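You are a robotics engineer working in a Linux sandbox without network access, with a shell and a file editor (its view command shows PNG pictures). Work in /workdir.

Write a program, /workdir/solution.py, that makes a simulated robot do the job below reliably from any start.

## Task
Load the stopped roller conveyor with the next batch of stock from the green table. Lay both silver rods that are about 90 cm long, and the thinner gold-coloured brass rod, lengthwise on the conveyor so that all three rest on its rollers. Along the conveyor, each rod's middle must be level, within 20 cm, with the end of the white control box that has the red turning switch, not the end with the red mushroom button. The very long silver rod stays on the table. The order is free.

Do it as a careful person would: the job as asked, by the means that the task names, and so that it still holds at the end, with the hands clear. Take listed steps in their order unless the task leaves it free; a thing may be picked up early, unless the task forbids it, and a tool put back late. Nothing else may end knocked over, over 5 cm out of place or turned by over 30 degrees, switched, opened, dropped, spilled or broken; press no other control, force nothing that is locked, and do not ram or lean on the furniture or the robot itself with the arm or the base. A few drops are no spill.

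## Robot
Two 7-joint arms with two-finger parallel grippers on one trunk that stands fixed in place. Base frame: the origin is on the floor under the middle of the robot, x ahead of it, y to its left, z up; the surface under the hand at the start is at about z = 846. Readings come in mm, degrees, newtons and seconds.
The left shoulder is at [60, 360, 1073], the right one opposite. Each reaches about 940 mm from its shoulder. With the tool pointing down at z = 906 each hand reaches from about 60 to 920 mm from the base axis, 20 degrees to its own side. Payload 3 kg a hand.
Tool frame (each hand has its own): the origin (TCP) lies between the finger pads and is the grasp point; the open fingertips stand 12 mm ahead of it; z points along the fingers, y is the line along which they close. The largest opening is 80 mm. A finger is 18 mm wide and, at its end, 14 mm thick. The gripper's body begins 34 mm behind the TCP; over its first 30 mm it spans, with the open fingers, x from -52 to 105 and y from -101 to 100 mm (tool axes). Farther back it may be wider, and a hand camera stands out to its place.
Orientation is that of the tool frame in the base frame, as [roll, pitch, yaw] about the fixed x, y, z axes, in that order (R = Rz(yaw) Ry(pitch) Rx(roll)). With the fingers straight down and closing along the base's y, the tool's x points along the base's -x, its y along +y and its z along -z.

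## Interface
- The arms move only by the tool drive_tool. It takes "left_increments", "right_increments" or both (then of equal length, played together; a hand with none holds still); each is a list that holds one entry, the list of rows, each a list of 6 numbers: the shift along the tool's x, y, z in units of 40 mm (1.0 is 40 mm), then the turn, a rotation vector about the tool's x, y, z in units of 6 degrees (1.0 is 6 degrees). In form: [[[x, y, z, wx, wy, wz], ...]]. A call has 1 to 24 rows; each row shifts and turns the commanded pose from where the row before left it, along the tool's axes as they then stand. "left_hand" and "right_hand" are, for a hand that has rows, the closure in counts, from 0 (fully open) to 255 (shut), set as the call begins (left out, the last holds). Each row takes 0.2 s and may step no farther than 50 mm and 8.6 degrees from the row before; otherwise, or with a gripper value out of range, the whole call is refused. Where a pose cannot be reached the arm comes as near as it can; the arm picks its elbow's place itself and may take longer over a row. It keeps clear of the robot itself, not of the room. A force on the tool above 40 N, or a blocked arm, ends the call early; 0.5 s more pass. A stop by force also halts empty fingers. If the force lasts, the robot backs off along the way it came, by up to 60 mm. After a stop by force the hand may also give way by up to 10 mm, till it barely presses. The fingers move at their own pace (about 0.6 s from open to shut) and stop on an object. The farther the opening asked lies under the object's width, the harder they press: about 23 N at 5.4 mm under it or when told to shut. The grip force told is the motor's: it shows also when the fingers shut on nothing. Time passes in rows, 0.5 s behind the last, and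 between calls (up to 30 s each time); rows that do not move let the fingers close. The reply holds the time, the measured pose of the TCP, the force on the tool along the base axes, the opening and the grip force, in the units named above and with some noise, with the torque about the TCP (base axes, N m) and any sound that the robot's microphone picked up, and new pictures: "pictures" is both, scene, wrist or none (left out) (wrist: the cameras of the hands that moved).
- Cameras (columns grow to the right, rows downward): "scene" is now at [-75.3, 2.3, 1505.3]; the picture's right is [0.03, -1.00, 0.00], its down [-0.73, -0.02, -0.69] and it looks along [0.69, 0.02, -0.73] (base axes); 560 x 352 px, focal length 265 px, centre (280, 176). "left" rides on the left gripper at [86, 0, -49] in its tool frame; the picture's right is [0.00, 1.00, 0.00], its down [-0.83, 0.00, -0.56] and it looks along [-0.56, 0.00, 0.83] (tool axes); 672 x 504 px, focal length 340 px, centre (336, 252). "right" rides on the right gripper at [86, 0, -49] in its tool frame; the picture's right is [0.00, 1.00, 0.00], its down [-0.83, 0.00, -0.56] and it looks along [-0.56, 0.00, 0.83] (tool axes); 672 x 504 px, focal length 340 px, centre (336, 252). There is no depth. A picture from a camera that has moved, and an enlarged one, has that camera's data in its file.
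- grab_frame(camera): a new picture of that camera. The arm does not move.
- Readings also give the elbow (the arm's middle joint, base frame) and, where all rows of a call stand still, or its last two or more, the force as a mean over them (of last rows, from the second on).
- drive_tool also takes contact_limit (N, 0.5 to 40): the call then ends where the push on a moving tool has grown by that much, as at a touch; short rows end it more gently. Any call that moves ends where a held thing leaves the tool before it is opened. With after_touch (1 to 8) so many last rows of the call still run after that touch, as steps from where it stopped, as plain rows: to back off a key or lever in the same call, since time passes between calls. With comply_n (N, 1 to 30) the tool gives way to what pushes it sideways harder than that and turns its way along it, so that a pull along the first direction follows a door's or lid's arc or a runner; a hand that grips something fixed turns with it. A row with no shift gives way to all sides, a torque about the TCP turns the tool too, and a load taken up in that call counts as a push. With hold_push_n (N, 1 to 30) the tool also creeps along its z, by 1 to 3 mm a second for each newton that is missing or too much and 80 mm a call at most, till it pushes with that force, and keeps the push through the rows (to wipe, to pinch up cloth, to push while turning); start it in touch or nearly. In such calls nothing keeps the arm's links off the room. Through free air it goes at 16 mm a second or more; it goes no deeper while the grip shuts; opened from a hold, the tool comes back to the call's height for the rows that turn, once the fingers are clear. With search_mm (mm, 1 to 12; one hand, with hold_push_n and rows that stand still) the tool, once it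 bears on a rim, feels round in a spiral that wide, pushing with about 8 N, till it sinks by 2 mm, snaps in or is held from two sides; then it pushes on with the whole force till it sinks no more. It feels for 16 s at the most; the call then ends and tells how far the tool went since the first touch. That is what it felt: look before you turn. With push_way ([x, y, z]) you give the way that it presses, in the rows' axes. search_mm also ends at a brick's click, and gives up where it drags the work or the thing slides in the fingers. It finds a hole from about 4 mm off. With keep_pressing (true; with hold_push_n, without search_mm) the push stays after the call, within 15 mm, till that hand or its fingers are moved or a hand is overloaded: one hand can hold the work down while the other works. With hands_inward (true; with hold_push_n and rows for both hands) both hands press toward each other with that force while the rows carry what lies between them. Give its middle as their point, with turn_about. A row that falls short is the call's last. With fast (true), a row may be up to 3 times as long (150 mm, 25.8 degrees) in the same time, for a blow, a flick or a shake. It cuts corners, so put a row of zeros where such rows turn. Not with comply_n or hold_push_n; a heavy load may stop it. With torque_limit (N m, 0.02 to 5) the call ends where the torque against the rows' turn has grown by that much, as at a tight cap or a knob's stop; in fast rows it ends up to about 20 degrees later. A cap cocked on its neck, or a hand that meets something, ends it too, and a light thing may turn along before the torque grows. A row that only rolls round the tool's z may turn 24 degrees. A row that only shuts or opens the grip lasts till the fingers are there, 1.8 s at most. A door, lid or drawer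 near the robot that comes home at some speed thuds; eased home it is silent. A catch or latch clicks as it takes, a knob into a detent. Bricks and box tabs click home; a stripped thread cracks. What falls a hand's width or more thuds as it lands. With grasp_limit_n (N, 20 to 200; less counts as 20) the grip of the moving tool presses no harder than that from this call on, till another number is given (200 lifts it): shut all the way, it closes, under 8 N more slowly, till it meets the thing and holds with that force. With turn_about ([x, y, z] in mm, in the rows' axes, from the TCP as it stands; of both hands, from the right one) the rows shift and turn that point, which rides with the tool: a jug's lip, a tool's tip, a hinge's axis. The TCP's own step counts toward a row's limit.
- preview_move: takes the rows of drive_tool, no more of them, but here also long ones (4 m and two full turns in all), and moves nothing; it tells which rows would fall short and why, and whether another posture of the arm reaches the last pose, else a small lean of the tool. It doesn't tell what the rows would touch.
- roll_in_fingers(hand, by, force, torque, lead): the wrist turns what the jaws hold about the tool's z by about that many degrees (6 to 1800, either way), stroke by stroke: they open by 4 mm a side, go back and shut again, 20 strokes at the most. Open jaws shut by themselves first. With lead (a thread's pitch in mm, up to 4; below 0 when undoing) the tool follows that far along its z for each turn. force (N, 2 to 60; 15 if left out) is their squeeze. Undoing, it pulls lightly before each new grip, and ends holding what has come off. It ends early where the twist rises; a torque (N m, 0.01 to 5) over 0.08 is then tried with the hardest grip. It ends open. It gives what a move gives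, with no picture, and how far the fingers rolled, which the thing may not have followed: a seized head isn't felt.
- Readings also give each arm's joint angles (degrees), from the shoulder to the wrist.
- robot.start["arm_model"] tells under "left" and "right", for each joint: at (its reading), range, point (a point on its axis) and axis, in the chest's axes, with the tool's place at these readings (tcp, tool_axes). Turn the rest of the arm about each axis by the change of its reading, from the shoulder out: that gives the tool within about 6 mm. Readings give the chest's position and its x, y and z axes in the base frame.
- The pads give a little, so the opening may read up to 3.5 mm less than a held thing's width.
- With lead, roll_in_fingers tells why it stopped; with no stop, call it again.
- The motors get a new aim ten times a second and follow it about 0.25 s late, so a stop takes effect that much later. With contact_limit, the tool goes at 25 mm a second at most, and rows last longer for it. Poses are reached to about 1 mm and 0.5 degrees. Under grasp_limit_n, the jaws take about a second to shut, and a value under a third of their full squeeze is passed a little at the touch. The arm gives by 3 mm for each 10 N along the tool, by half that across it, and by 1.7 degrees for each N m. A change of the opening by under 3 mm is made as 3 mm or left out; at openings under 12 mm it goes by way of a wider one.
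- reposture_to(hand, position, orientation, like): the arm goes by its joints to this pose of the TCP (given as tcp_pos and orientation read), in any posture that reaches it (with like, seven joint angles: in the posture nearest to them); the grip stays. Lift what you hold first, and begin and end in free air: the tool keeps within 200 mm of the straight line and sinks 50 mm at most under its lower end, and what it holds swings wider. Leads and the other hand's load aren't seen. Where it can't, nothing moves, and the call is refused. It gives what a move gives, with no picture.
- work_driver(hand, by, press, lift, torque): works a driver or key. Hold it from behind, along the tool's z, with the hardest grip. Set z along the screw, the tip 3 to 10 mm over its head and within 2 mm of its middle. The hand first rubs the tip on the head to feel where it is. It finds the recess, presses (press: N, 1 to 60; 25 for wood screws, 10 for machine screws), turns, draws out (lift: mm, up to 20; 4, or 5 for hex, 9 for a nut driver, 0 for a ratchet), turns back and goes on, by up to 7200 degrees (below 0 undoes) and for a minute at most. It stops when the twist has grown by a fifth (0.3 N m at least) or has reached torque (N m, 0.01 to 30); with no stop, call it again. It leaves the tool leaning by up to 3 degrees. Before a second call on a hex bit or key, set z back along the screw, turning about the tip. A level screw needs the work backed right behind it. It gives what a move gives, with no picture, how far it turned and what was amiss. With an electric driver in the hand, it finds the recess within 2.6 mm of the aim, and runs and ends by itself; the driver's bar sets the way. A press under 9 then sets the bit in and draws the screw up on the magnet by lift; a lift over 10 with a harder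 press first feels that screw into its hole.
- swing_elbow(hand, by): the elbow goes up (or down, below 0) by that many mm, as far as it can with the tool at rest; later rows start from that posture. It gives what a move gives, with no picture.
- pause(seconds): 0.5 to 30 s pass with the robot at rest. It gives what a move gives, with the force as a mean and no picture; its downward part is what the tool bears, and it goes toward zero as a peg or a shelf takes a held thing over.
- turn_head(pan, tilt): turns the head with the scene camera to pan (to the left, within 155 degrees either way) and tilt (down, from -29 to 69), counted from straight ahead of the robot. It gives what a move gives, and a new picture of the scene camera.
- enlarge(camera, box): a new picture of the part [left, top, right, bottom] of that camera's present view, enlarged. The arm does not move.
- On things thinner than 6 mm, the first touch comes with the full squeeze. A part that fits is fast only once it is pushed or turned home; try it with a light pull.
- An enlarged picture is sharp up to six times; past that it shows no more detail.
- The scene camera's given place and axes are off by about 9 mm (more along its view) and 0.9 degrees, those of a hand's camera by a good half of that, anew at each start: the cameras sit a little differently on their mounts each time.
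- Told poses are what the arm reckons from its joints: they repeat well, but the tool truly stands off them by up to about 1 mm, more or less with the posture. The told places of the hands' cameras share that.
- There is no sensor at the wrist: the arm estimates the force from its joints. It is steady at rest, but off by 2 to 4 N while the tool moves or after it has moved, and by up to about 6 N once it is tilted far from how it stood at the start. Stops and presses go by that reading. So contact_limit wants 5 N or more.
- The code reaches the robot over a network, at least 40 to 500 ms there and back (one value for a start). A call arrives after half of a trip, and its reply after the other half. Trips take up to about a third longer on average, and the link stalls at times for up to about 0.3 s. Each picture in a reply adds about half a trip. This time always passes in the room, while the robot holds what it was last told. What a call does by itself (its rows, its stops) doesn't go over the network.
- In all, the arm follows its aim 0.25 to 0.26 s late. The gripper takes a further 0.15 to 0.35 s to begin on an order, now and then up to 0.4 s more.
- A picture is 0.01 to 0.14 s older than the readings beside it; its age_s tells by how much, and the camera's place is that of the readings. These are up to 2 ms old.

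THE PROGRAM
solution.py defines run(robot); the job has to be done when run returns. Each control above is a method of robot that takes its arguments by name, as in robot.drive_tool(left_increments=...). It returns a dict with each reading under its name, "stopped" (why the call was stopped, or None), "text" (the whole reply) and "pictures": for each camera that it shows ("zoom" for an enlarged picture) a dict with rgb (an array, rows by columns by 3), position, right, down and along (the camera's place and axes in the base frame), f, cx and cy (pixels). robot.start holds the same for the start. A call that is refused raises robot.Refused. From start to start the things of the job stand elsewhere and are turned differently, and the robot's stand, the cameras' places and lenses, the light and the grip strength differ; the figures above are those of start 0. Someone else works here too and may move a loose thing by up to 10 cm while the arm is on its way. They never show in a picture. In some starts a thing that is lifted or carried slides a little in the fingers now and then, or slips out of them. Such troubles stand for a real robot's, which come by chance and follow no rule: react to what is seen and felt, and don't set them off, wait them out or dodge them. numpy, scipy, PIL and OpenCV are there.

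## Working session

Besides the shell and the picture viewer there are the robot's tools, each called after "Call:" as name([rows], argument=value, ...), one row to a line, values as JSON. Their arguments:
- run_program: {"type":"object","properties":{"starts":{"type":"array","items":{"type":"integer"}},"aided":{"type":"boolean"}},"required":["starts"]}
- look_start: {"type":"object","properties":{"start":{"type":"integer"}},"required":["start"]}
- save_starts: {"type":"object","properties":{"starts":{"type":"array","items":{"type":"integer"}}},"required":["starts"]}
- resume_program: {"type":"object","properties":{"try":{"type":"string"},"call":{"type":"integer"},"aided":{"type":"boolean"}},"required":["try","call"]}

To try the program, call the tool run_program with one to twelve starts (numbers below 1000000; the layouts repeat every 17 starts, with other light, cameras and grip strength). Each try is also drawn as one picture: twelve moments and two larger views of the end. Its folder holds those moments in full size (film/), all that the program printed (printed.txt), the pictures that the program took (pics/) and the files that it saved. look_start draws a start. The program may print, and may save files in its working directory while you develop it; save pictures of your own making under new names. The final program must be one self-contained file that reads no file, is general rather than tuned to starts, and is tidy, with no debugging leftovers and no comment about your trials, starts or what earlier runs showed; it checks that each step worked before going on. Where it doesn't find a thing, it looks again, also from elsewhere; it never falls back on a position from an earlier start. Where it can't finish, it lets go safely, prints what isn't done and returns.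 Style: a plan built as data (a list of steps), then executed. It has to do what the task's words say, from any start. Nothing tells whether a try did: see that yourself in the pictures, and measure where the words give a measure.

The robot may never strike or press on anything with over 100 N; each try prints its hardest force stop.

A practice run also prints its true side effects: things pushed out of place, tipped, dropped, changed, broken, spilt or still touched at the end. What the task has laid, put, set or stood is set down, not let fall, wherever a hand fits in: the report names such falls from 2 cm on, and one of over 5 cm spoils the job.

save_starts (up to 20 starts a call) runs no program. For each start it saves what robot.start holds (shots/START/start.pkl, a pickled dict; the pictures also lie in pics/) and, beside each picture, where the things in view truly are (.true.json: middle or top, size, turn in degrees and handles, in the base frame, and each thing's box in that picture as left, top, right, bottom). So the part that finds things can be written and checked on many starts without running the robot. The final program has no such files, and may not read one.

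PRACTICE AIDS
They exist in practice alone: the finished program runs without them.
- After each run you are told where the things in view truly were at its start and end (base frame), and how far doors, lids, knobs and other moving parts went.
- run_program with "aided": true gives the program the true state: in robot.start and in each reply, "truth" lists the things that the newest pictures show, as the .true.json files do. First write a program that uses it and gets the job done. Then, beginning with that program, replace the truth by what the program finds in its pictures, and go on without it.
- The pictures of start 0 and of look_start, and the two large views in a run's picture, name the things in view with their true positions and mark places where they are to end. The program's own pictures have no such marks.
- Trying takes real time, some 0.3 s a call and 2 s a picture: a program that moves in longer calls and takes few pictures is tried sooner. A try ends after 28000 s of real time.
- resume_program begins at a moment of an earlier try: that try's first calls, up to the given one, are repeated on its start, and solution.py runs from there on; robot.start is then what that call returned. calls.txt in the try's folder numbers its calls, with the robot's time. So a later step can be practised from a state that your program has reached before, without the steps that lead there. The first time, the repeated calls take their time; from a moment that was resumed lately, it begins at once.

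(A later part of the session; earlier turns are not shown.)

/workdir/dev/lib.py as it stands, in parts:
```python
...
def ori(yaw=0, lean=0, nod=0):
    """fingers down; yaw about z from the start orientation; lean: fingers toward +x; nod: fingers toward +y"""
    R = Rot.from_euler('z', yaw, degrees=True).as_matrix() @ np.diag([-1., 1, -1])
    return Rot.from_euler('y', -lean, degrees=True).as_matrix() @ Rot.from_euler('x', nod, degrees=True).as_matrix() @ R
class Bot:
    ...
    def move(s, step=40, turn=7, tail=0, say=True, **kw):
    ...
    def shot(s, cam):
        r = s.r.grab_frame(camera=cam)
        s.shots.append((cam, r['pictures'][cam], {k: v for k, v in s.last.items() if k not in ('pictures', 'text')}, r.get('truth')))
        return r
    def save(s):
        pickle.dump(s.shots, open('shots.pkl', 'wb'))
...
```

Call:
run_program(starts=[4,1,9,20,21,22], aided=true)

```text
start 4: the program ran to its end; ended at 83 s after 40 calls; force stops 0; side effects: brass rod is still touched; picture: runs/009_start4/film.png
truly, at the start (base frame, mm): short silver rod middle [730.0, 90.0, 870.0], turned 0.0 degrees; roller conveyor top [425.0, -200.0, 850.0], turned 0.0 degrees; short silver rod middle [815.0, 90.0, 870.0], turned 0.0 degrees; brass rod middle [619.0, -379.0, 862.0], turned -177.0 degrees; red power switch middle [620.0, 145.0, 911.0], turned to 90.0 degrees (shut 0.0, open 90.0); black direction switch middle [620.0, 215.0, 912.0], turned to 0.0 degrees (shut 0.0, open 60.0); green start button middle [620.0, 280.0, 906.0], slid to -0.0 (shut 0.0, open 5.0); black stop button middle [620.0, 345.0, 906.0], slid to -0.0 (shut 0.0, open 5.0); conveyor roller middle [425.0, -336.0, 825.0], turned to 0.0 degrees (shut 0.0,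 open 360.0); blue index button middle [620.0, 415.0, 906.0], slid to -0.0 (shut 0.0, open 5.0); conveyor roller middle [425.0, -138.0, 825.0], turned to 0.0 degrees (shut 0.0, open 360.0); conveyor roller middle [425.0, -534.0, 825.0], turned to 0.0 degrees (shut 0.0, open 360.0); red emergency stop middle [620.0, 485.0, 927.0], slid to 0.0 (shut 0.0, open 8.0); conveyor roller middle [425.0, 257.0, 825.0], turned to 0.0 degrees (shut 0.0, open 360.0); conveyor roller middle [425.0, 59.0, 825.0], turned to 0.0 degrees (shut 0.0, open 360.0)
truly, at the end (base frame, mm): short silver rod middle [730.0, 90.0, 870.0], turned 0.0 degrees; roller conveyor top [425.0, -200.0, 850.0], turned 0.0 degrees; short silver rod middle [815.0, 90.0, 870.0], turned 0.0 degrees; brass rod middle [426.0, 1.0, 898.0], turned -177.0 degrees; conveyor roller middle [425.0, 59.0, 825.0], turned to 0.0 degrees (shut 0.0, open 360.0); conveyor roller middle [425.0, -138.0, 825.0], turned to 0.0 degrees (shut 0.0, open 360.0); red power switch middle [620.0, 145.0, 911.0], turned to 90.0 degrees (shut 0.0, open 90.0); conveyor roller middle [425.0, 257.0, 825.0], turned to 0.0 degrees (shut 0.0, open 360.0); black direction switch middle [620.0, 215.0, 912.0], turned to 0.0 degrees (shut 0.0, open 60.0); red emergency stop middle [620.0, 485.0, 927.0], slid to 0.0 (shut 0.0, open 8.0); green start button middle [620.0, 280.0, 906.0], slid to -0.0 (shut 0.0, open 5.0); blue index button middle [620.0, 415.0, 906.0], slid to -0.0 (shut 0.0, open 5.0); conveyor roller middle [425.0, -336.0, 825.0], turned to 0.0 degrees (shut 0.0, open 360.0); black stop button middle [620.0, 345.0, 906.0], slid to -0.0 (shut 0.0, open 5.0); conveyor roller middle [425.0, 455.0, 825.0], turned to 0.0 degrees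 (shut 0.0, open 360.0)
truly, parts that move: red power switch turns from 0 (shut) to 90 (open) degrees: 90 at the start, 90 to 90 on the way, 90 at the end; black direction switch turns from 0 (shut) to 60 (open) degrees: 0 at the start, 0 to 0 on the way, 0 at the end; green start button slides from 0 (shut) to 5 (open) mm: -0 at the start, -0 to -0 on the way, -0 at the end; black stop button slides from 0 (shut) to 5 (open) mm: -0 at the start, -0 to -0 on the way, -0 at the end; conveyor roller turns from 0 (shut) to 360 (open) degrees: 0 at the start, 0 to 0 on the way, 0 at the end; blue index button slides from 0 (shut) to 5 (open) mm: -0 at the start, -0 to -0 on the way, -0 at the end; conveyor roller turns from 0 (shut) to 360 (open) degrees: 0 at the start, 0 to 0 on the way, 0 at the end; conveyor roller turns from 0 (shut) to 360 (open) degrees: 0 at the start, 0 to 0 on the way, 0 at the end

start 1: the program ran to its end; ended at 73 s after 40 calls; force stops 0; side effects: brass rod is still touched; picture: runs/009_start1/film.png
truly, at the start (base frame, mm): short silver rod middle [730.0, 140.0, 870.0], turned 0.0 degrees; roller conveyor top [425.0, -150.0, 850.0], turned 0.0 degrees; short silver rod middle [815.0, 140.0, 870.0], turned 0.0 degrees; brass rod middle [632.0, -304.0, 862.0], turned -178.0 degrees; red power switch middle [620.0, 195.0, 911.0], turned to 90.0 degrees (shut 0.0, open 90.0); conveyor roller middle [425.0, -286.0, 825.0], turned to 0.0 degrees (shut 0.0, open 360.0); black direction switch middle [620.0, 265.0, 912.0], turned to 0.0 degrees (shut 0.0, open 60.0); green start button middle [620.0, 330.0, 906.0], slid to -0.0 (shut 0.0, open 5.0); conveyor roller middle [425.0, -88.0, 825.0], turned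 to 0.0 degrees (shut 0.0, open 360.0); conveyor roller middle [425.0, -484.0, 825.0], turned to 0.0 degrees (shut 0.0, open 360.0); black stop button middle [620.0, 395.0, 906.0], slid to -0.0 (shut 0.0, open 5.0); conveyor roller middle [425.0, 109.0, 825.0], turned to 0.0 degrees (shut 0.0, open 360.0); long silver rod middle [890.0, -150.0, 870.0], turned 0.0 degrees; blue index button middle [620.0, 465.0, 906.0], slid to -0.0 (shut 0.0, open 5.0); conveyor roller middle [425.0, 307.0, 825.0], turned to 0.0 degrees (shut 0.0, open 360.0)
truly, at the end (base frame, mm): short silver rod middle [730.0, 140.0, 870.0], turned 0.0 degrees; roller conveyor top [425.0, -150.0, 850.0], turned 0.0 degrees; short silver rod middle [815.0, 140.0, 870.0], turned 0.0 degrees; brass rod middle [426.0, -1.0, 904.0], turned -178.0 degrees; conveyor roller middle [425.0, -88.0, 825.0], turned to 0.0 degrees (shut 0.0, open 360.0); conveyor roller middle [425.0, 109.0, 825.0], turned to 0.0 degrees (shut 0.0, open 360.0); red power switch middle [620.0, 195.0, 911.0], turned to 90.0 degrees (shut 0.0, open 90.0); conveyor roller middle [425.0, -286.0, 825.0], turned to 0.0 degrees (shut 0.0, open 360.0); conveyor roller middle [425.0, 307.0, 825.0], turned to 0.0 degrees (shut 0.0, open 360.0); red emergency stop middle [620.0, 535.0, 927.0], slid to 0.0 (shut 0.0, open 8.0); black direction switch middle [620.0, 265.0, 912.0], turned to 0.0 degrees (shut 0.0, open 60.0); blue index button middle [620.0, 465.0, 906.0], slid to -0.0 (shut 0.0, open 5.0); black stop button middle [620.0, 395.0, 906.0], slid to -0.0 (shut 0.0, open 5.0); green start button middle [620.0, 330.0, 906.0], slid to -0.0 (shut 0.0, open 5.0); conveyor roller middle [425.0, 505.0, 825.0], turned to 0.0 degrees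 (shut 0.0, open 360.0); rubber stamp middle [600.0, 730.0, 889.0], turned 90.0 degrees
truly, parts that move: red power switch turns from 0 (shut) to 90 (open) degrees: 90 at the start, 90 to 90 on the way, 90 at the end; conveyor roller turns from 0 (shut) to 360 (open) degrees: 0 at the start, 0 to 0 on the way, 0 at the end; black direction switch turns from 0 (shut) to 60 (open) degrees: 0 at the start, 0 to 0 on the way, 0 at the end; green start button slides from 0 (shut) to 5 (open) mm: -0 at the start, -0 to -0 on the way, -0 at the end; conveyor roller turns from 0 (shut) to 360 (open) degrees: 0 at the start, 0 to 0 on the way, 0 at the end; conveyor roller turns from 0 (shut) to 360 (open) degrees: 0 at the start, 0 to 0 on the way, 0 at the end; black stop button slides from 0 (shut) to 5 (open) mm: -0 at the start, -0 to -0 on the way, -0 at the end; conveyor roller turns from 0 (shut) to 360 (open) degrees: 0 at the start, 0 to 0 on the way, 0 at the end

start 9: the program ran to its end; ended at 87 s after 40 calls; force stops 0; side effects: brass rod is still touched; picture: runs/009_start9/film.png
truly, at the start (base frame, mm): short silver rod middle [750.0, 158.0, 870.0], turned 179.0 degrees; roller conveyor top [425.0, -150.0, 850.0], turned 0.0 degrees; short silver rod middle [815.0, 140.0, 870.0], turned 0.0 degrees; brass rod middle [653.0, -389.0, 862.0], turned 178.0 degrees; red power switch middle [620.0, 195.0, 911.0], turned to 90.0 degrees (shut 0.0, open 90.0); black direction switch middle [620.0, 265.0, 912.0], turned to 0.0 degrees (shut 0.0, open 60.0); green start button middle [620.0, 330.0, 906.0], slid to -0.0 (shut 0.0, open 5.0); conveyor roller middle [425.0, -286.0, 825.0], turned to 0.0 degrees (shut 0.0,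 open 360.0); black stop button middle [620.0, 395.0, 906.0], slid to -0.0 (shut 0.0, open 5.0); conveyor roller middle [425.0, 109.0, 825.0], turned to 0.0 degrees (shut 0.0, open 360.0); conveyor roller middle [425.0, -484.0, 825.0], turned to 0.0 degrees (shut 0.0, open 360.0); conveyor roller middle [425.0, 307.0, 825.0], turned to 0.0 degrees (shut 0.0, open 360.0); conveyor roller middle [425.0, -88.0, 825.0], turned to 0.0 degrees (shut 0.0, open 360.0); blue index button middle [620.0, 465.0, 906.0], slid to -0.0 (shut 0.0, open 5.0); long silver rod middle [890.0, -150.0, 870.0], turned 0.0 degrees
truly, at the end (base frame, mm): short silver rod middle [750.0, 158.0, 870.0], turned 179.0 degrees; roller conveyor top [425.0, -150.0, 850.0], turned 0.0 degrees; short silver rod middle [815.0, 140.0, 870.0], turned 0.0 degrees; brass rod middle [426.0, 0.0, 905.0], turned 178.0 degrees; conveyor roller middle [425.0, -88.0, 825.0], turned to 0.0 degrees (shut 0.0, open 360.0); conveyor roller middle [425.0, 109.0, 825.0], turned to 0.0 degrees (shut 0.0, open 360.0); red power switch middle [620.0, 195.0, 911.0], turned to 90.0 degrees (shut 0.0, open 90.0); conveyor roller middle [425.0, -286.0, 825.0], turned to 0.0 degrees (shut 0.0, open 360.0); conveyor roller middle [425.0, 307.0, 825.0], turned to 0.0 degrees (shut 0.0, open 360.0); red emergency stop middle [620.0, 535.0, 927.0], slid to 0.0 (shut 0.0, open 8.0); black direction switch middle [620.0, 265.0, 912.0], turned to 0.0 degrees (shut 0.0, open 60.0); blue index button middle [620.0, 465.0, 906.0], slid to -0.0 (shut 0.0, open 5.0); black stop button middle [620.0, 395.0, 906.0], slid to -0.0 (shut 0.0, open 5.0); green start button middle [620.0, 330.0, 906.0], slid to -0.0 (shut 0.0, open 5.0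); conveyor roller middle [425.0, 505.0, 825.0], turned to 0.0 degrees (shut 0.0, open 360.0)
truly, parts that move: red power switch turns from 0 (shut) to 90 (open) degrees: 90 at the start, 90 to 90 on the way, 90 at the end; black direction switch turns from 0 (shut) to 60 (open) degrees: 0 at the start, 0 to 0 on the way, 0 at the end; green start button slides from 0 (shut) to 5 (open) mm: -0 at the start, -0 to -0 on the way, -0 at the end; conveyor roller turns from 0 (shut) to 360 (open) degrees: 0 at the start, 0 to 0 on the way, 0 at the end; black stop button slides from 0 (shut) to 5 (open) mm: -0 at the start, -0 to -0 on the way, -0 at the end; conveyor roller turns from 0 (shut) to 360 (open) degrees: 0 at the start, 0 to 0 on the way, 0 at the end; conveyor roller turns from 0 (shut) to 360 (open) degrees: 0 at the start, 0 to 0 on the way, 0 at the end; conveyor roller turns from 0 (shut) to 360 (open) degrees: 0 at the start, 0 to 0 on the way, 0 at the end

start 20: the program ran to its end; ended at 72 s after 40 calls; force stops 0; side effects: brass rod is still touched; picture: runs/009_start20/film.png
truly, at the start (base frame, mm): short silver rod middle [730.0, 90.0, 870.0], turned 0.0 degrees; roller conveyor top [425.0, -200.0, 850.0], turned 0.0 degrees; short silver rod middle [815.0, 90.0, 870.0], turned 0.0 degrees; brass rod middle [612.0, -537.0, 862.0], turned 179.0 degrees; red power switch middle [620.0, 145.0, 911.0], turned to 90.0 degrees (shut 0.0, open 90.0); black direction switch middle [620.0, 215.0, 912.0], turned to 0.0 degrees (shut 0.0, open 60.0); conveyor roller middle [425.0, -336.0, 825.0], turned to 0.0 degrees (shut 0.0, open 360.0); green start button middle [620.0, 280.0, 906.0], slid to -0.0 (shut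 0.0, open 5.0); conveyor roller middle [425.0, -534.0, 825.0], turned to 0.0 degrees (shut 0.0, open 360.0); black stop button middle [620.0, 345.0, 906.0], slid to -0.0 (shut 0.0, open 5.0); conveyor roller middle [425.0, -138.0, 825.0], turned to 0.0 degrees (shut 0.0, open 360.0); conveyor roller middle [425.0, 59.0, 825.0], turned to 0.0 degrees (shut 0.0, open 360.0); blue index button middle [620.0, 415.0, 906.0], slid to -0.0 (shut 0.0, open 5.0); conveyor roller middle [425.0, 257.0, 825.0], turned to 0.0 degrees (shut 0.0, open 360.0); long silver rod middle [890.0, -200.0, 870.0], turned 0.0 degrees; red emergency stop middle [620.0, 485.0, 927.0], slid to 0.0 (shut 0.0, open 8.0)
truly, at the end (base frame, mm): short silver rod middle [730.0, 90.0, 870.0], turned 0.0 degrees; roller conveyor top [425.0, -200.0, 850.0], turned 0.0 degrees; short silver rod middle [815.0, 90.0, 870.0], turned 0.0 degrees; brass rod middle [426.0, 0.0, 907.0], turned 179.0 degrees; conveyor roller middle [425.0, 59.0, 825.0], turned to 0.0 degrees (shut 0.0, open 360.0); conveyor roller middle [425.0, -138.0, 825.0], turned to 0.0 degrees (shut 0.0, open 360.0); red power switch middle [620.0, 145.0, 911.0], turned to 90.0 degrees (shut 0.0, open 90.0); conveyor roller middle [425.0, 257.0, 825.0], turned to 0.0 degrees (shut 0.0, open 360.0); black direction switch middle [620.0, 215.0, 912.0], turned to 0.0 degrees (shut 0.0, open 60.0); red emergency stop middle [620.0, 485.0, 927.0], slid to 0.0 (shut 0.0, open 8.0); green start button middle [620.0, 280.0, 906.0], slid to -0.0 (shut 0.0, open 5.0); blue index button middle [620.0, 415.0, 906.0], slid to -0.0 (shut 0.0, open 5.0); conveyor roller middle [425.0, -336.0, 825.0], turned to 0.0 degrees (shut 0.0, open 360.0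); black stop button middle [620.0, 345.0, 906.0], slid to -0.0 (shut 0.0, open 5.0); conveyor roller middle [425.0, 455.0, 825.0], turned to 0.0 degrees (shut 0.0, open 360.0); rubber stamp middle [600.0, 680.0, 889.0], turned 90.0 degrees
truly, parts that move: red power switch turns from 0 (shut) to 90 (open) degrees: 90 at the start, 90 to 90 on the way, 90 at the end; black direction switch turns from 0 (shut) to 60 (open) degrees: 0 at the start, 0 to 0 on the way, 0 at the end; conveyor roller turns from 0 (shut) to 360 (open) degrees: 0 at the start, 0 to 0 on the way, 0 at the end; green start button slides from 0 (shut) to 5 (open) mm: -0 at the start, -0 to -0 on the way, -0 at the end; conveyor roller turns from 0 (shut) to 360 (open) degrees: 0 at the start, 0 to 0 on the way, 0 at the end; black stop button slides from 0 (shut) to 5 (open) mm: -0 at the start, -0 to -0 on the way, -0 at the end; conveyor roller turns from 0 (shut) to 360 (open) degrees: 0 at the start, 0 to 0 on the way, 0 at the end; conveyor roller turns from 0 (shut) to 360 (open) degrees: 0 at the start, 0 to 0 on the way, 0 at the end

start 21: the program ran to its end; ended at 78 s after 40 calls; force stops 0; side effects: brass rod is still touched; picture: runs/009_start21/film.png
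truly, at the start (base frame, mm): short silver rod middle [730.0, 90.0, 870.0], turned 0.0 degrees; roller conveyor top [425.0, -200.0, 850.0], turned 0.0 degrees; short silver rod middle [815.0, 90.0, 870.0], turned 0.0 degrees; brass rod middle [619.0, -379.0, 862.0], turned -177.0 degrees; black direction switch middle [620.0, 215.0, 912.0], turned to 0.0 degrees (shut 0.0, open 60.0); red power switch middle [620.0, 145.0, 911.0], turned to 90.0 degrees (shut 0.0, open 90.0); green start button middle [620.0, 280.0, 906.0], slid to -0.0 (shut 0.0, open 5.0); black stop button middle [620.0, 345.0, 906.0], slid to -0.0 (shut 0.0, open 5.0); blue index button middle [620.0, 415.0, 906.0], slid to -0.0 (shut 0.0, open 5.0); red emergency stop middle [620.0, 485.0, 927.0], slid to 0.0 (shut 0.0, open 8.0); conveyor roller middle [425.0, -336.0, 825.0], turned to 0.0 degrees (shut 0.0, open 360.0); conveyor roller middle [425.0, 257.0, 825.0], turned to 0.0 degrees (shut 0.0, open 360.0); conveyor roller middle [425.0, 59.0, 825.0], turned to 0.0 degrees (shut 0.0, open 360.0); conveyor roller middle [425.0, -534.0, 825.0], turned to 0.0 degrees (shut 0.0, open 360.0); conveyor roller middle [425.0, -138.0, 825.0], turned to 0.0 degrees (shut 0.0, open 360.0)
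truly, at the end (base frame, mm): short silver rod middle [730.0, 90.0, 870.0], turned 0.0 degrees; roller conveyor top [425.0, -200.0, 850.0], turned 0.0 degrees; short silver rod middle [815.0, 90.0, 870.0], turned 0.0 degrees; brass rod middle [425.0, 0.0, 908.0], turned -177.0 degrees; conveyor roller middle [425.0, 59.0, 825.0], turned to 0.0 degrees (shut 0.0, open 360.0); conveyor roller middle [425.0, -138.0, 825.0], turned to 0.0 degrees (shut 0.0, open 360.0); red power switch middle [620.0, 145.0, 911.0], turned to 90.0 degrees (shut 0.0, open 90.0); conveyor roller middle [425.0, 257.0, 825.0], turned to 0.0 degrees (shut 0.0, open 360.0); black direction switch middle [620.0, 215.0, 912.0], turned to 0.0 degrees (shut 0.0, open 60.0); red emergency stop middle [620.0, 485.0, 927.0], slid to 0.0 (shut 0.0, open 8.0); green start button middle [620.0, 280.0, 906.0], slid to -0.0 (shut 0.0, open 5.0); blue index button middle [620.0, 415.0, 906.0], slid to -0.0 (shut 0.0, open 5.0); conveyor roller middle [425.0, -336.0, 825.0], turned to 0.0 degrees (shut 0.0, open 360.0); black stop button middle [620.0, 345.0, 906.0], slid to -0.0 (shut 0.0, open 5.0); conveyor roller middle [425.0, 455.0, 825.0], turned to 0.0 degrees (shut 0.0, open 360.0); rubber stamp middle [600.0, 680.0, 889.0], turned 90.0 degrees
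truly, parts that move: black direction switch turns from 0 (shut) to 60 (open) degrees: 0 at the start, 0 to 0 on the way, 0 at the end; red power switch turns from 0 (shut) to 90 (open) degrees: 90 at the start, 90 to 90 on the way, 90 at the end; green start button slides from 0 (shut) to 5 (open) mm: -0 at the start, -0 to -0 on the way, -0 at the end; black stop button slides from 0 (shut) to 5 (open) mm: -0 at the start, -0 to -0 on the way, -0 at the end; blue index button slides from 0 (shut) to 5 (open) mm: -0 at the start, -0 to -0 on the way, -0 at the end; red emergency stop slides from 0 (shut) to 8 (open) mm: 0 at the start, 0 to 0 on the way, 0 at the end; conveyor roller turns from 0 (shut) to 360 (open) degrees: 0 at the start, 0 to 0 on the way, 0 at the end; conveyor roller turns from 0 (shut) to 360 (open) degrees: 0 at the start, 0 to 0 on the way, 0 at the end

start 22: the program ran to its end; ended at 70 s after 40 calls; force stops 0; side effects: brass rod is still touched; picture: runs/009_start22/film.png
truly, at the start (base frame, mm): short silver rod middle [725.0, 160.0, 870.0], turned 177.0 degrees; roller conveyor top [425.0, -200.0, 850.0], turned 0.0 degrees; short silver rod middle [815.0, 90.0, 870.0], turned 0.0 degrees; brass rod middle [619.0, -367.0, 862.0], turned -179.0 degrees; black direction switch middle [620.0, 215.0, 912.0], turned to 0.0 degrees (shut 0.0, open 60.0); red power switch middle [620.0, 145.0, 911.0], turned to 90.0 degrees (shut 0.0, open 90.0); green start button middle [620.0, 280.0, 906.0], slid to -0.0 (shut 0.0, open 5.0); black stop button middle [620.0, 345.0, 906.0], slid to -0.0 (shut 0.0, open 5.0); conveyor roller middle [425.0, -336.0, 825.0], turned to 0.0 degrees (shut 0.0, open 360.0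); blue index button middle [620.0, 415.0, 906.0], slid to -0.0 (shut 0.0, open 5.0); conveyor roller middle [425.0, -138.0, 825.0], turned to 0.0 degrees (shut 0.0, open 360.0); red emergency stop middle [620.0, 485.0, 927.0], slid to 0.0 (shut 0.0, open 8.0); conveyor roller middle [425.0, 257.0, 825.0], turned to 0.0 degrees (shut 0.0, open 360.0); conveyor roller middle [425.0, 59.0, 825.0], turned to 0.0 degrees (shut 0.0, open 360.0); conveyor roller middle [425.0, -534.0, 825.0], turned to 0.0 degrees (shut 0.0, open 360.0)
truly, at the end (base frame, mm): short silver rod middle [725.0, 160.0, 870.0], turned 177.0 degrees; roller conveyor top [425.0, -200.0, 850.0], turned 0.0 degrees; short silver rod middle [815.0, 90.0, 870.0], turned 0.0 degrees; brass rod middle [424.0, 0.0, 900.0], turned -179.0 degrees; conveyor roller middle [425.0, 59.0, 825.0], turned to 0.0 degrees (shut 0.0, open 360.0); conveyor roller middle [425.0, -138.0, 825.0], turned to 0.0 degrees (shut 0.0, open 360.0); red power switch middle [620.0, 145.0, 911.0], turned to 90.0 degrees (shut 0.0, open 90.0); conveyor roller middle [425.0, 257.0, 825.0], turned to 0.0 degrees (shut 0.0, open 360.0); black direction switch middle [620.0, 215.0, 912.0], turned to 0.0 degrees (shut 0.0, open 60.0); red emergency stop middle [620.0, 485.0, 927.0], slid to 0.0 (shut 0.0, open 8.0); green start button middle [620.0, 280.0, 906.0], slid to -0.0 (shut 0.0, open 5.0); blue index button middle [620.0, 415.0, 906.0], slid to -0.0 (shut 0.0, open 5.0); conveyor roller middle [425.0, -336.0, 825.0], turned to 0.0 degrees (shut 0.0, open 360.0); black stop button middle [620.0, 345.0, 906.0], slid to -0.0 (shut 0.0, open 5.0); conveyor roller middle [425.0, 455.0, 825.0], turned to 0.0 degrees (shut 0.0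, open 360.0)
truly, parts that move: black direction switch turns from 0 (shut) to 60 (open) degrees: 0 at the start, 0 to 0 on the way, 0 at the end; red power switch turns from 0 (shut) to 90 (open) degrees: 90 at the start, 90 to 90 on the way, 90 at the end; green start button slides from 0 (shut) to 5 (open) mm: -0 at the start, -0 to -0 on the way, -0 at the end; black stop button slides from 0 (shut) to 5 (open) mm: -0 at the start, -0 to -0 on the way, -0 at the end; conveyor roller turns from 0 (shut) to 360 (open) degrees: 0 at the start, 0 to 0 on the way, 0 at the end; blue index button slides from 0 (shut) to 5 (open) mm: -0 at the start, -0 to -0 on the way, -0 at the end; conveyor roller turns from 0 (shut) to 360 (open) degrees: 0 at the start, 0 to 0 on the way, 0 at the end; red emergency stop slides from 0 (shut) to 8 (open) mm: 0 at the start, 0 to 0 on the way, 0 at the end
```

```bash
cd /workdir; for s in 4 22; do cut -c1-150 runs/009_start$s/log.txt | awk 'NR>1' | sed 's/tcp//; s/  */ /g'; echo; done;  for s in 1 9 20 21; do echo $s; grep -o "rel \[[^]]*\]" runs/009_start$s/log.txt | awk '{printf "%s ", $NF=="]"?$(NF-1):$NF}' | tr -d ']'; echo; done
```

```text
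 t 12.8 [ 619.2 -379.8 865. ] rel [-0.2 0.8 -3. ] -177.0 0 [850.0, 875.0] w 24.9 23.6 -1.1 None []
 t 14.9 [ 619. -378.5 873.5] rel [ 0. 0.5 -2.5] -177.0 0 [855.0, 886.0] w 24.9 23.6 -9.2 None []
 t 17.1 [ 619.2 -379.2 891.8] rel [-0.2 1.2 -2.8] -177.0 0 [876.0, 902.0] w 24.9 24.3 -7.2 None []
 t 19.3 [ 618.9 -379.3 922. ] rel [-0.9 1.3 -2. ] -177.0 1 [903.0, 936.0] w 24.9 24.2 -7.9 None []
 t 21.8 [ 618.7 -378.6 972.6] rel [-0.7 0.6 -2.6] -177.0 0 [957.0, 982.0] w 24.9 23.9 -7.8 None []
 t 24.7 [ 522.5 -378.4 971.4] rel [-0.5 0.4 -2.4] -177.0 0 [955.0, 983.0] w 24.9 24.9 -8.0 None []
 t 27.6 [ 424.3 -378.8 971.7] rel [-0.3 0.8 -2.7] -177.0 1 [953.0, 986.0] w 24.9 24.0 -8.0 None []
 t 30.3 [ 425.9 -378.9 910.9] rel [-0.9 0.9 -1.9] -177.0 0 [895.0, 922.0] w 24.9 24.2 -7.9 None []
 t 32.9 [ 423.9 -300. 908.9] rel [-0.9 1. -1.9] -177.0 0 [893.0, 922.0] w 24.9 23.8 -7.8 None []
 t 36.5 [ 425.8 -150.1 910.3] rel [-0.8 1.1 -2.3] -177.0 1 [892.0, 924.0] w 24.9 23.8 -7.9 None []
 t 39.8 [425.6 -0.3 910.1] rel [-0.6 0.3 -2.1] -177.0 0 [894.0, 922.0] w 24.9 24.7 -8.3 None []
 t 43.3 [ 424.8 -150.3 910.4] rel [-0.8 0.3 -2.4] -177.0 1 [892.0, 924.0] w 24.9 23.5 -8.0 None []
 t 46.7 [ 425.4 -300.7 909.6] rel [-0.4 1.7 -6.6] -177.0 0 [890.0, 916.0] w 24.9 24.0 -8.3 None []
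 t 50.2 [ 426.7 -449.6 910.8] rel [-0.7 1.6 -7.8] -177.0 0 [888.0, 917.0] w 24.9 23.7 -7.2 None []
 t 53.8 [ 423.7 -299.7 909.5] rel [-0.7 1.7 -7.5] -177.0 0 [887.0, 916.0] w 24.9 23.6 -7.8 None []
 t 57.3 [ 424.9 -149.7 910.2] rel [ 0.1 1.7 -8.2] -177.0 0 [889.0, 916.0] w 24.9 24.1 -8.0 None []
 t 60.7 [425.9 0.1 909.6] rel [ 0.1 0.9 -11.6] -177.0 0 [884.0, 911.0] w 24.9 23.8 -7.7 None []
 t 82.2 [425.9 0. 909.6] rel [ 0.1 1. -11.6] -177.0 0 [884.0, 911.0] w 24.9 24.0 -7.4 None []

 t 11.5 [ 619. -367.2 864.5] rel [ 0. 0.2 -2.5] -179.0 0 [850.0, 875.0] w 24.9 21.8 0.0 None []
 t 12.9 [ 619.2 -367.1 873.6] rel [-0.2 0.1 -2.6] -179.0 0 [859.0, 884.0] w 24.9 21.8 -8.0 None []
 t 14.3 [ 618.5 -366.7 891.7] rel [-0.5 -0.3 -1.7] -179.0 0 [877.0, 902.0] w 24.9 22.4 -8.4 None []
 t 15.9 [ 619.6 -366.5 922.8] rel [ 0.4 0.5 -1.8] -179.0 0 [907.0, 934.0] w 24.9 22.1 -8.0 None []
 t 17.7 [ 618.2 -367.5 971.3] rel [-0.2 0.5 -2.3] -179.0 0 [956.0, 983.0] w 24.9 22.1 -8.6 None []
 t 19.9 [ 522.2 -367.2 972.6] rel [-0.2 0.2 -2.6] -179.0 0 [957.0, 984.0] w 24.9 21.6 -7.9 None []
 t 22.1 [ 425.2 -366.8 971.8] rel [-0.2 -0.2 -1.8] -179.0 0 [956.0, 983.0] w 24.9 22.1 -7.5 None []
 t 24.1 [ 425. -367.2 910.8] rel [ 0. 0.2 -1.8] -179.0 0 [894.0, 923.0] w 24.9 22.3 -8.8 None []
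 t 26.1 [ 424.7 -300.3 910. ] rel [-0.7 0.3 -2. ] -179.0 0 [895.0, 921.0] w 24.9 21.6 -8.6 None []
 t 28.9 [ 425.3 -149.7 910. ] rel [-0.3 -0.3 -2. ] -179.0 0 [895.0, 920.0] w 24.9 21.3 -8.0 None []
 t 31.7 [425.5 0.8 909.8] rel [-0.5 0.2 -3.8] -179.0 0 [894.0, 919.0] w 24.9 21.7 -8.8 None []
 t 34.5 [ 424.6 -150.7 909.7] rel [ 0.4 0.7 -3.7] -179.0 0 [893.0, 919.0] w 24.9 22.2 -8.3 None []
 t 37.3 [ 424.5 -299.8 909.6] rel [-0.5 -0.2 -3.6] -179.0 0 [893.0, 919.0] w 24.9 22.7 -8.7 None []
 t 40.1 [ 425.3 -450.9 910.5] rel [-0.3 -0.1 -3.5] -179.0 0 [893.0, 920.0] w 24.9 22.4 -9.0 None []
 t 42.9 [ 423.8 -299.2 910.6] rel [ 0.2 0.2 -3.6] -179.0 0 [894.0, 920.0] w 24.9 22.5 -8.6 None []
 t 45.7 [ 426.1 -150.5 910.1] rel [-1.1 -0.5 -4.1] -179.0 0 [893.0, 920.0] w 24.9 21.9 -9.7 None []
 t 48.5 [424.8 0.3 908.8] rel [-0.8 -0.3 -8.8] -179.0 0 [887.0, 912.0] w 24.9 22.2 -8.9 None []
 t 69.3 [424.8 0.1 909.3] rel [-0.8 -0.1 -9.3] -179.0 0 [887.0, 913.0] w 24.9 22.8 -9.8 None []

1
-2.3 -2.1 -3.8 -3.3 -3.5 -3.3 -3.9 -3. -2.8 -3.2 -2.5 -2.5 -3.5 -3.3 -3.2 -5.8 -6. -5.9 
9
-1.9 -1.5 -1.8 -3.5 -4.7 -3.8 -3.6 -4.3 -4.5 -3.9 -3.9 -3.8 -4.8 -4.2 -4.4 -3.9 -4.8 -4.4 
20
-2.3 -2. -1.9 -1.7 -1.9 -1.4 -1.5 -2. -1.9 -1.9 -1.6 -2. -1.8 -1.9 -2.2 -1.8 -1.9 -2.1 
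21
-2.3 -1.8 -1.9 -1.5 -2.1 -1.8 -2. -1.5 -1.7 -1.3 -1.7 -1.8 -1.8 -1.6 -2.1 -2. -1.4 -1.5 
```

```bash
cd /workdir; cat > dev/e6.py <<'EOF'
def cnt(w): return int(round(255*(1-w/80.2)))
def run(robot):
    b = Bot(robot)
    T = robot.start['truth']
    cx = [t for t in T if t['name'] == 'roller conveyor'][0]['top'][0]
    b.move(left=([430, 330, 1120], ori(-90)), right=([430, -330, 1120], ori(90)), tail=2)
    b.shot('left'); b.shot('right')
    b.move(left=([cx-20, 250, 1020], ori(-90)), right=([cx-20, -250, 1020], ori(90)), tail=2)
    b.shot('left'); b.shot('right')
    x = cx+215
    for (yl, nl), (yr, nr) in (((560, 20), (-790, -20)), ((330, 0), (-520, 0)), ((80, 0), (-280, 0))):
        b.move(left=([x, yl, 1180], ori(-90, 5, nl)), right=([x, yr, 1180], ori(90, 5, nr)), tail=2)
        b.shot('left'); b.shot('right')
    b.save()
EOF
cat dev/lib.py dev/e6.py > solution.py
```

```text
(no output)
```

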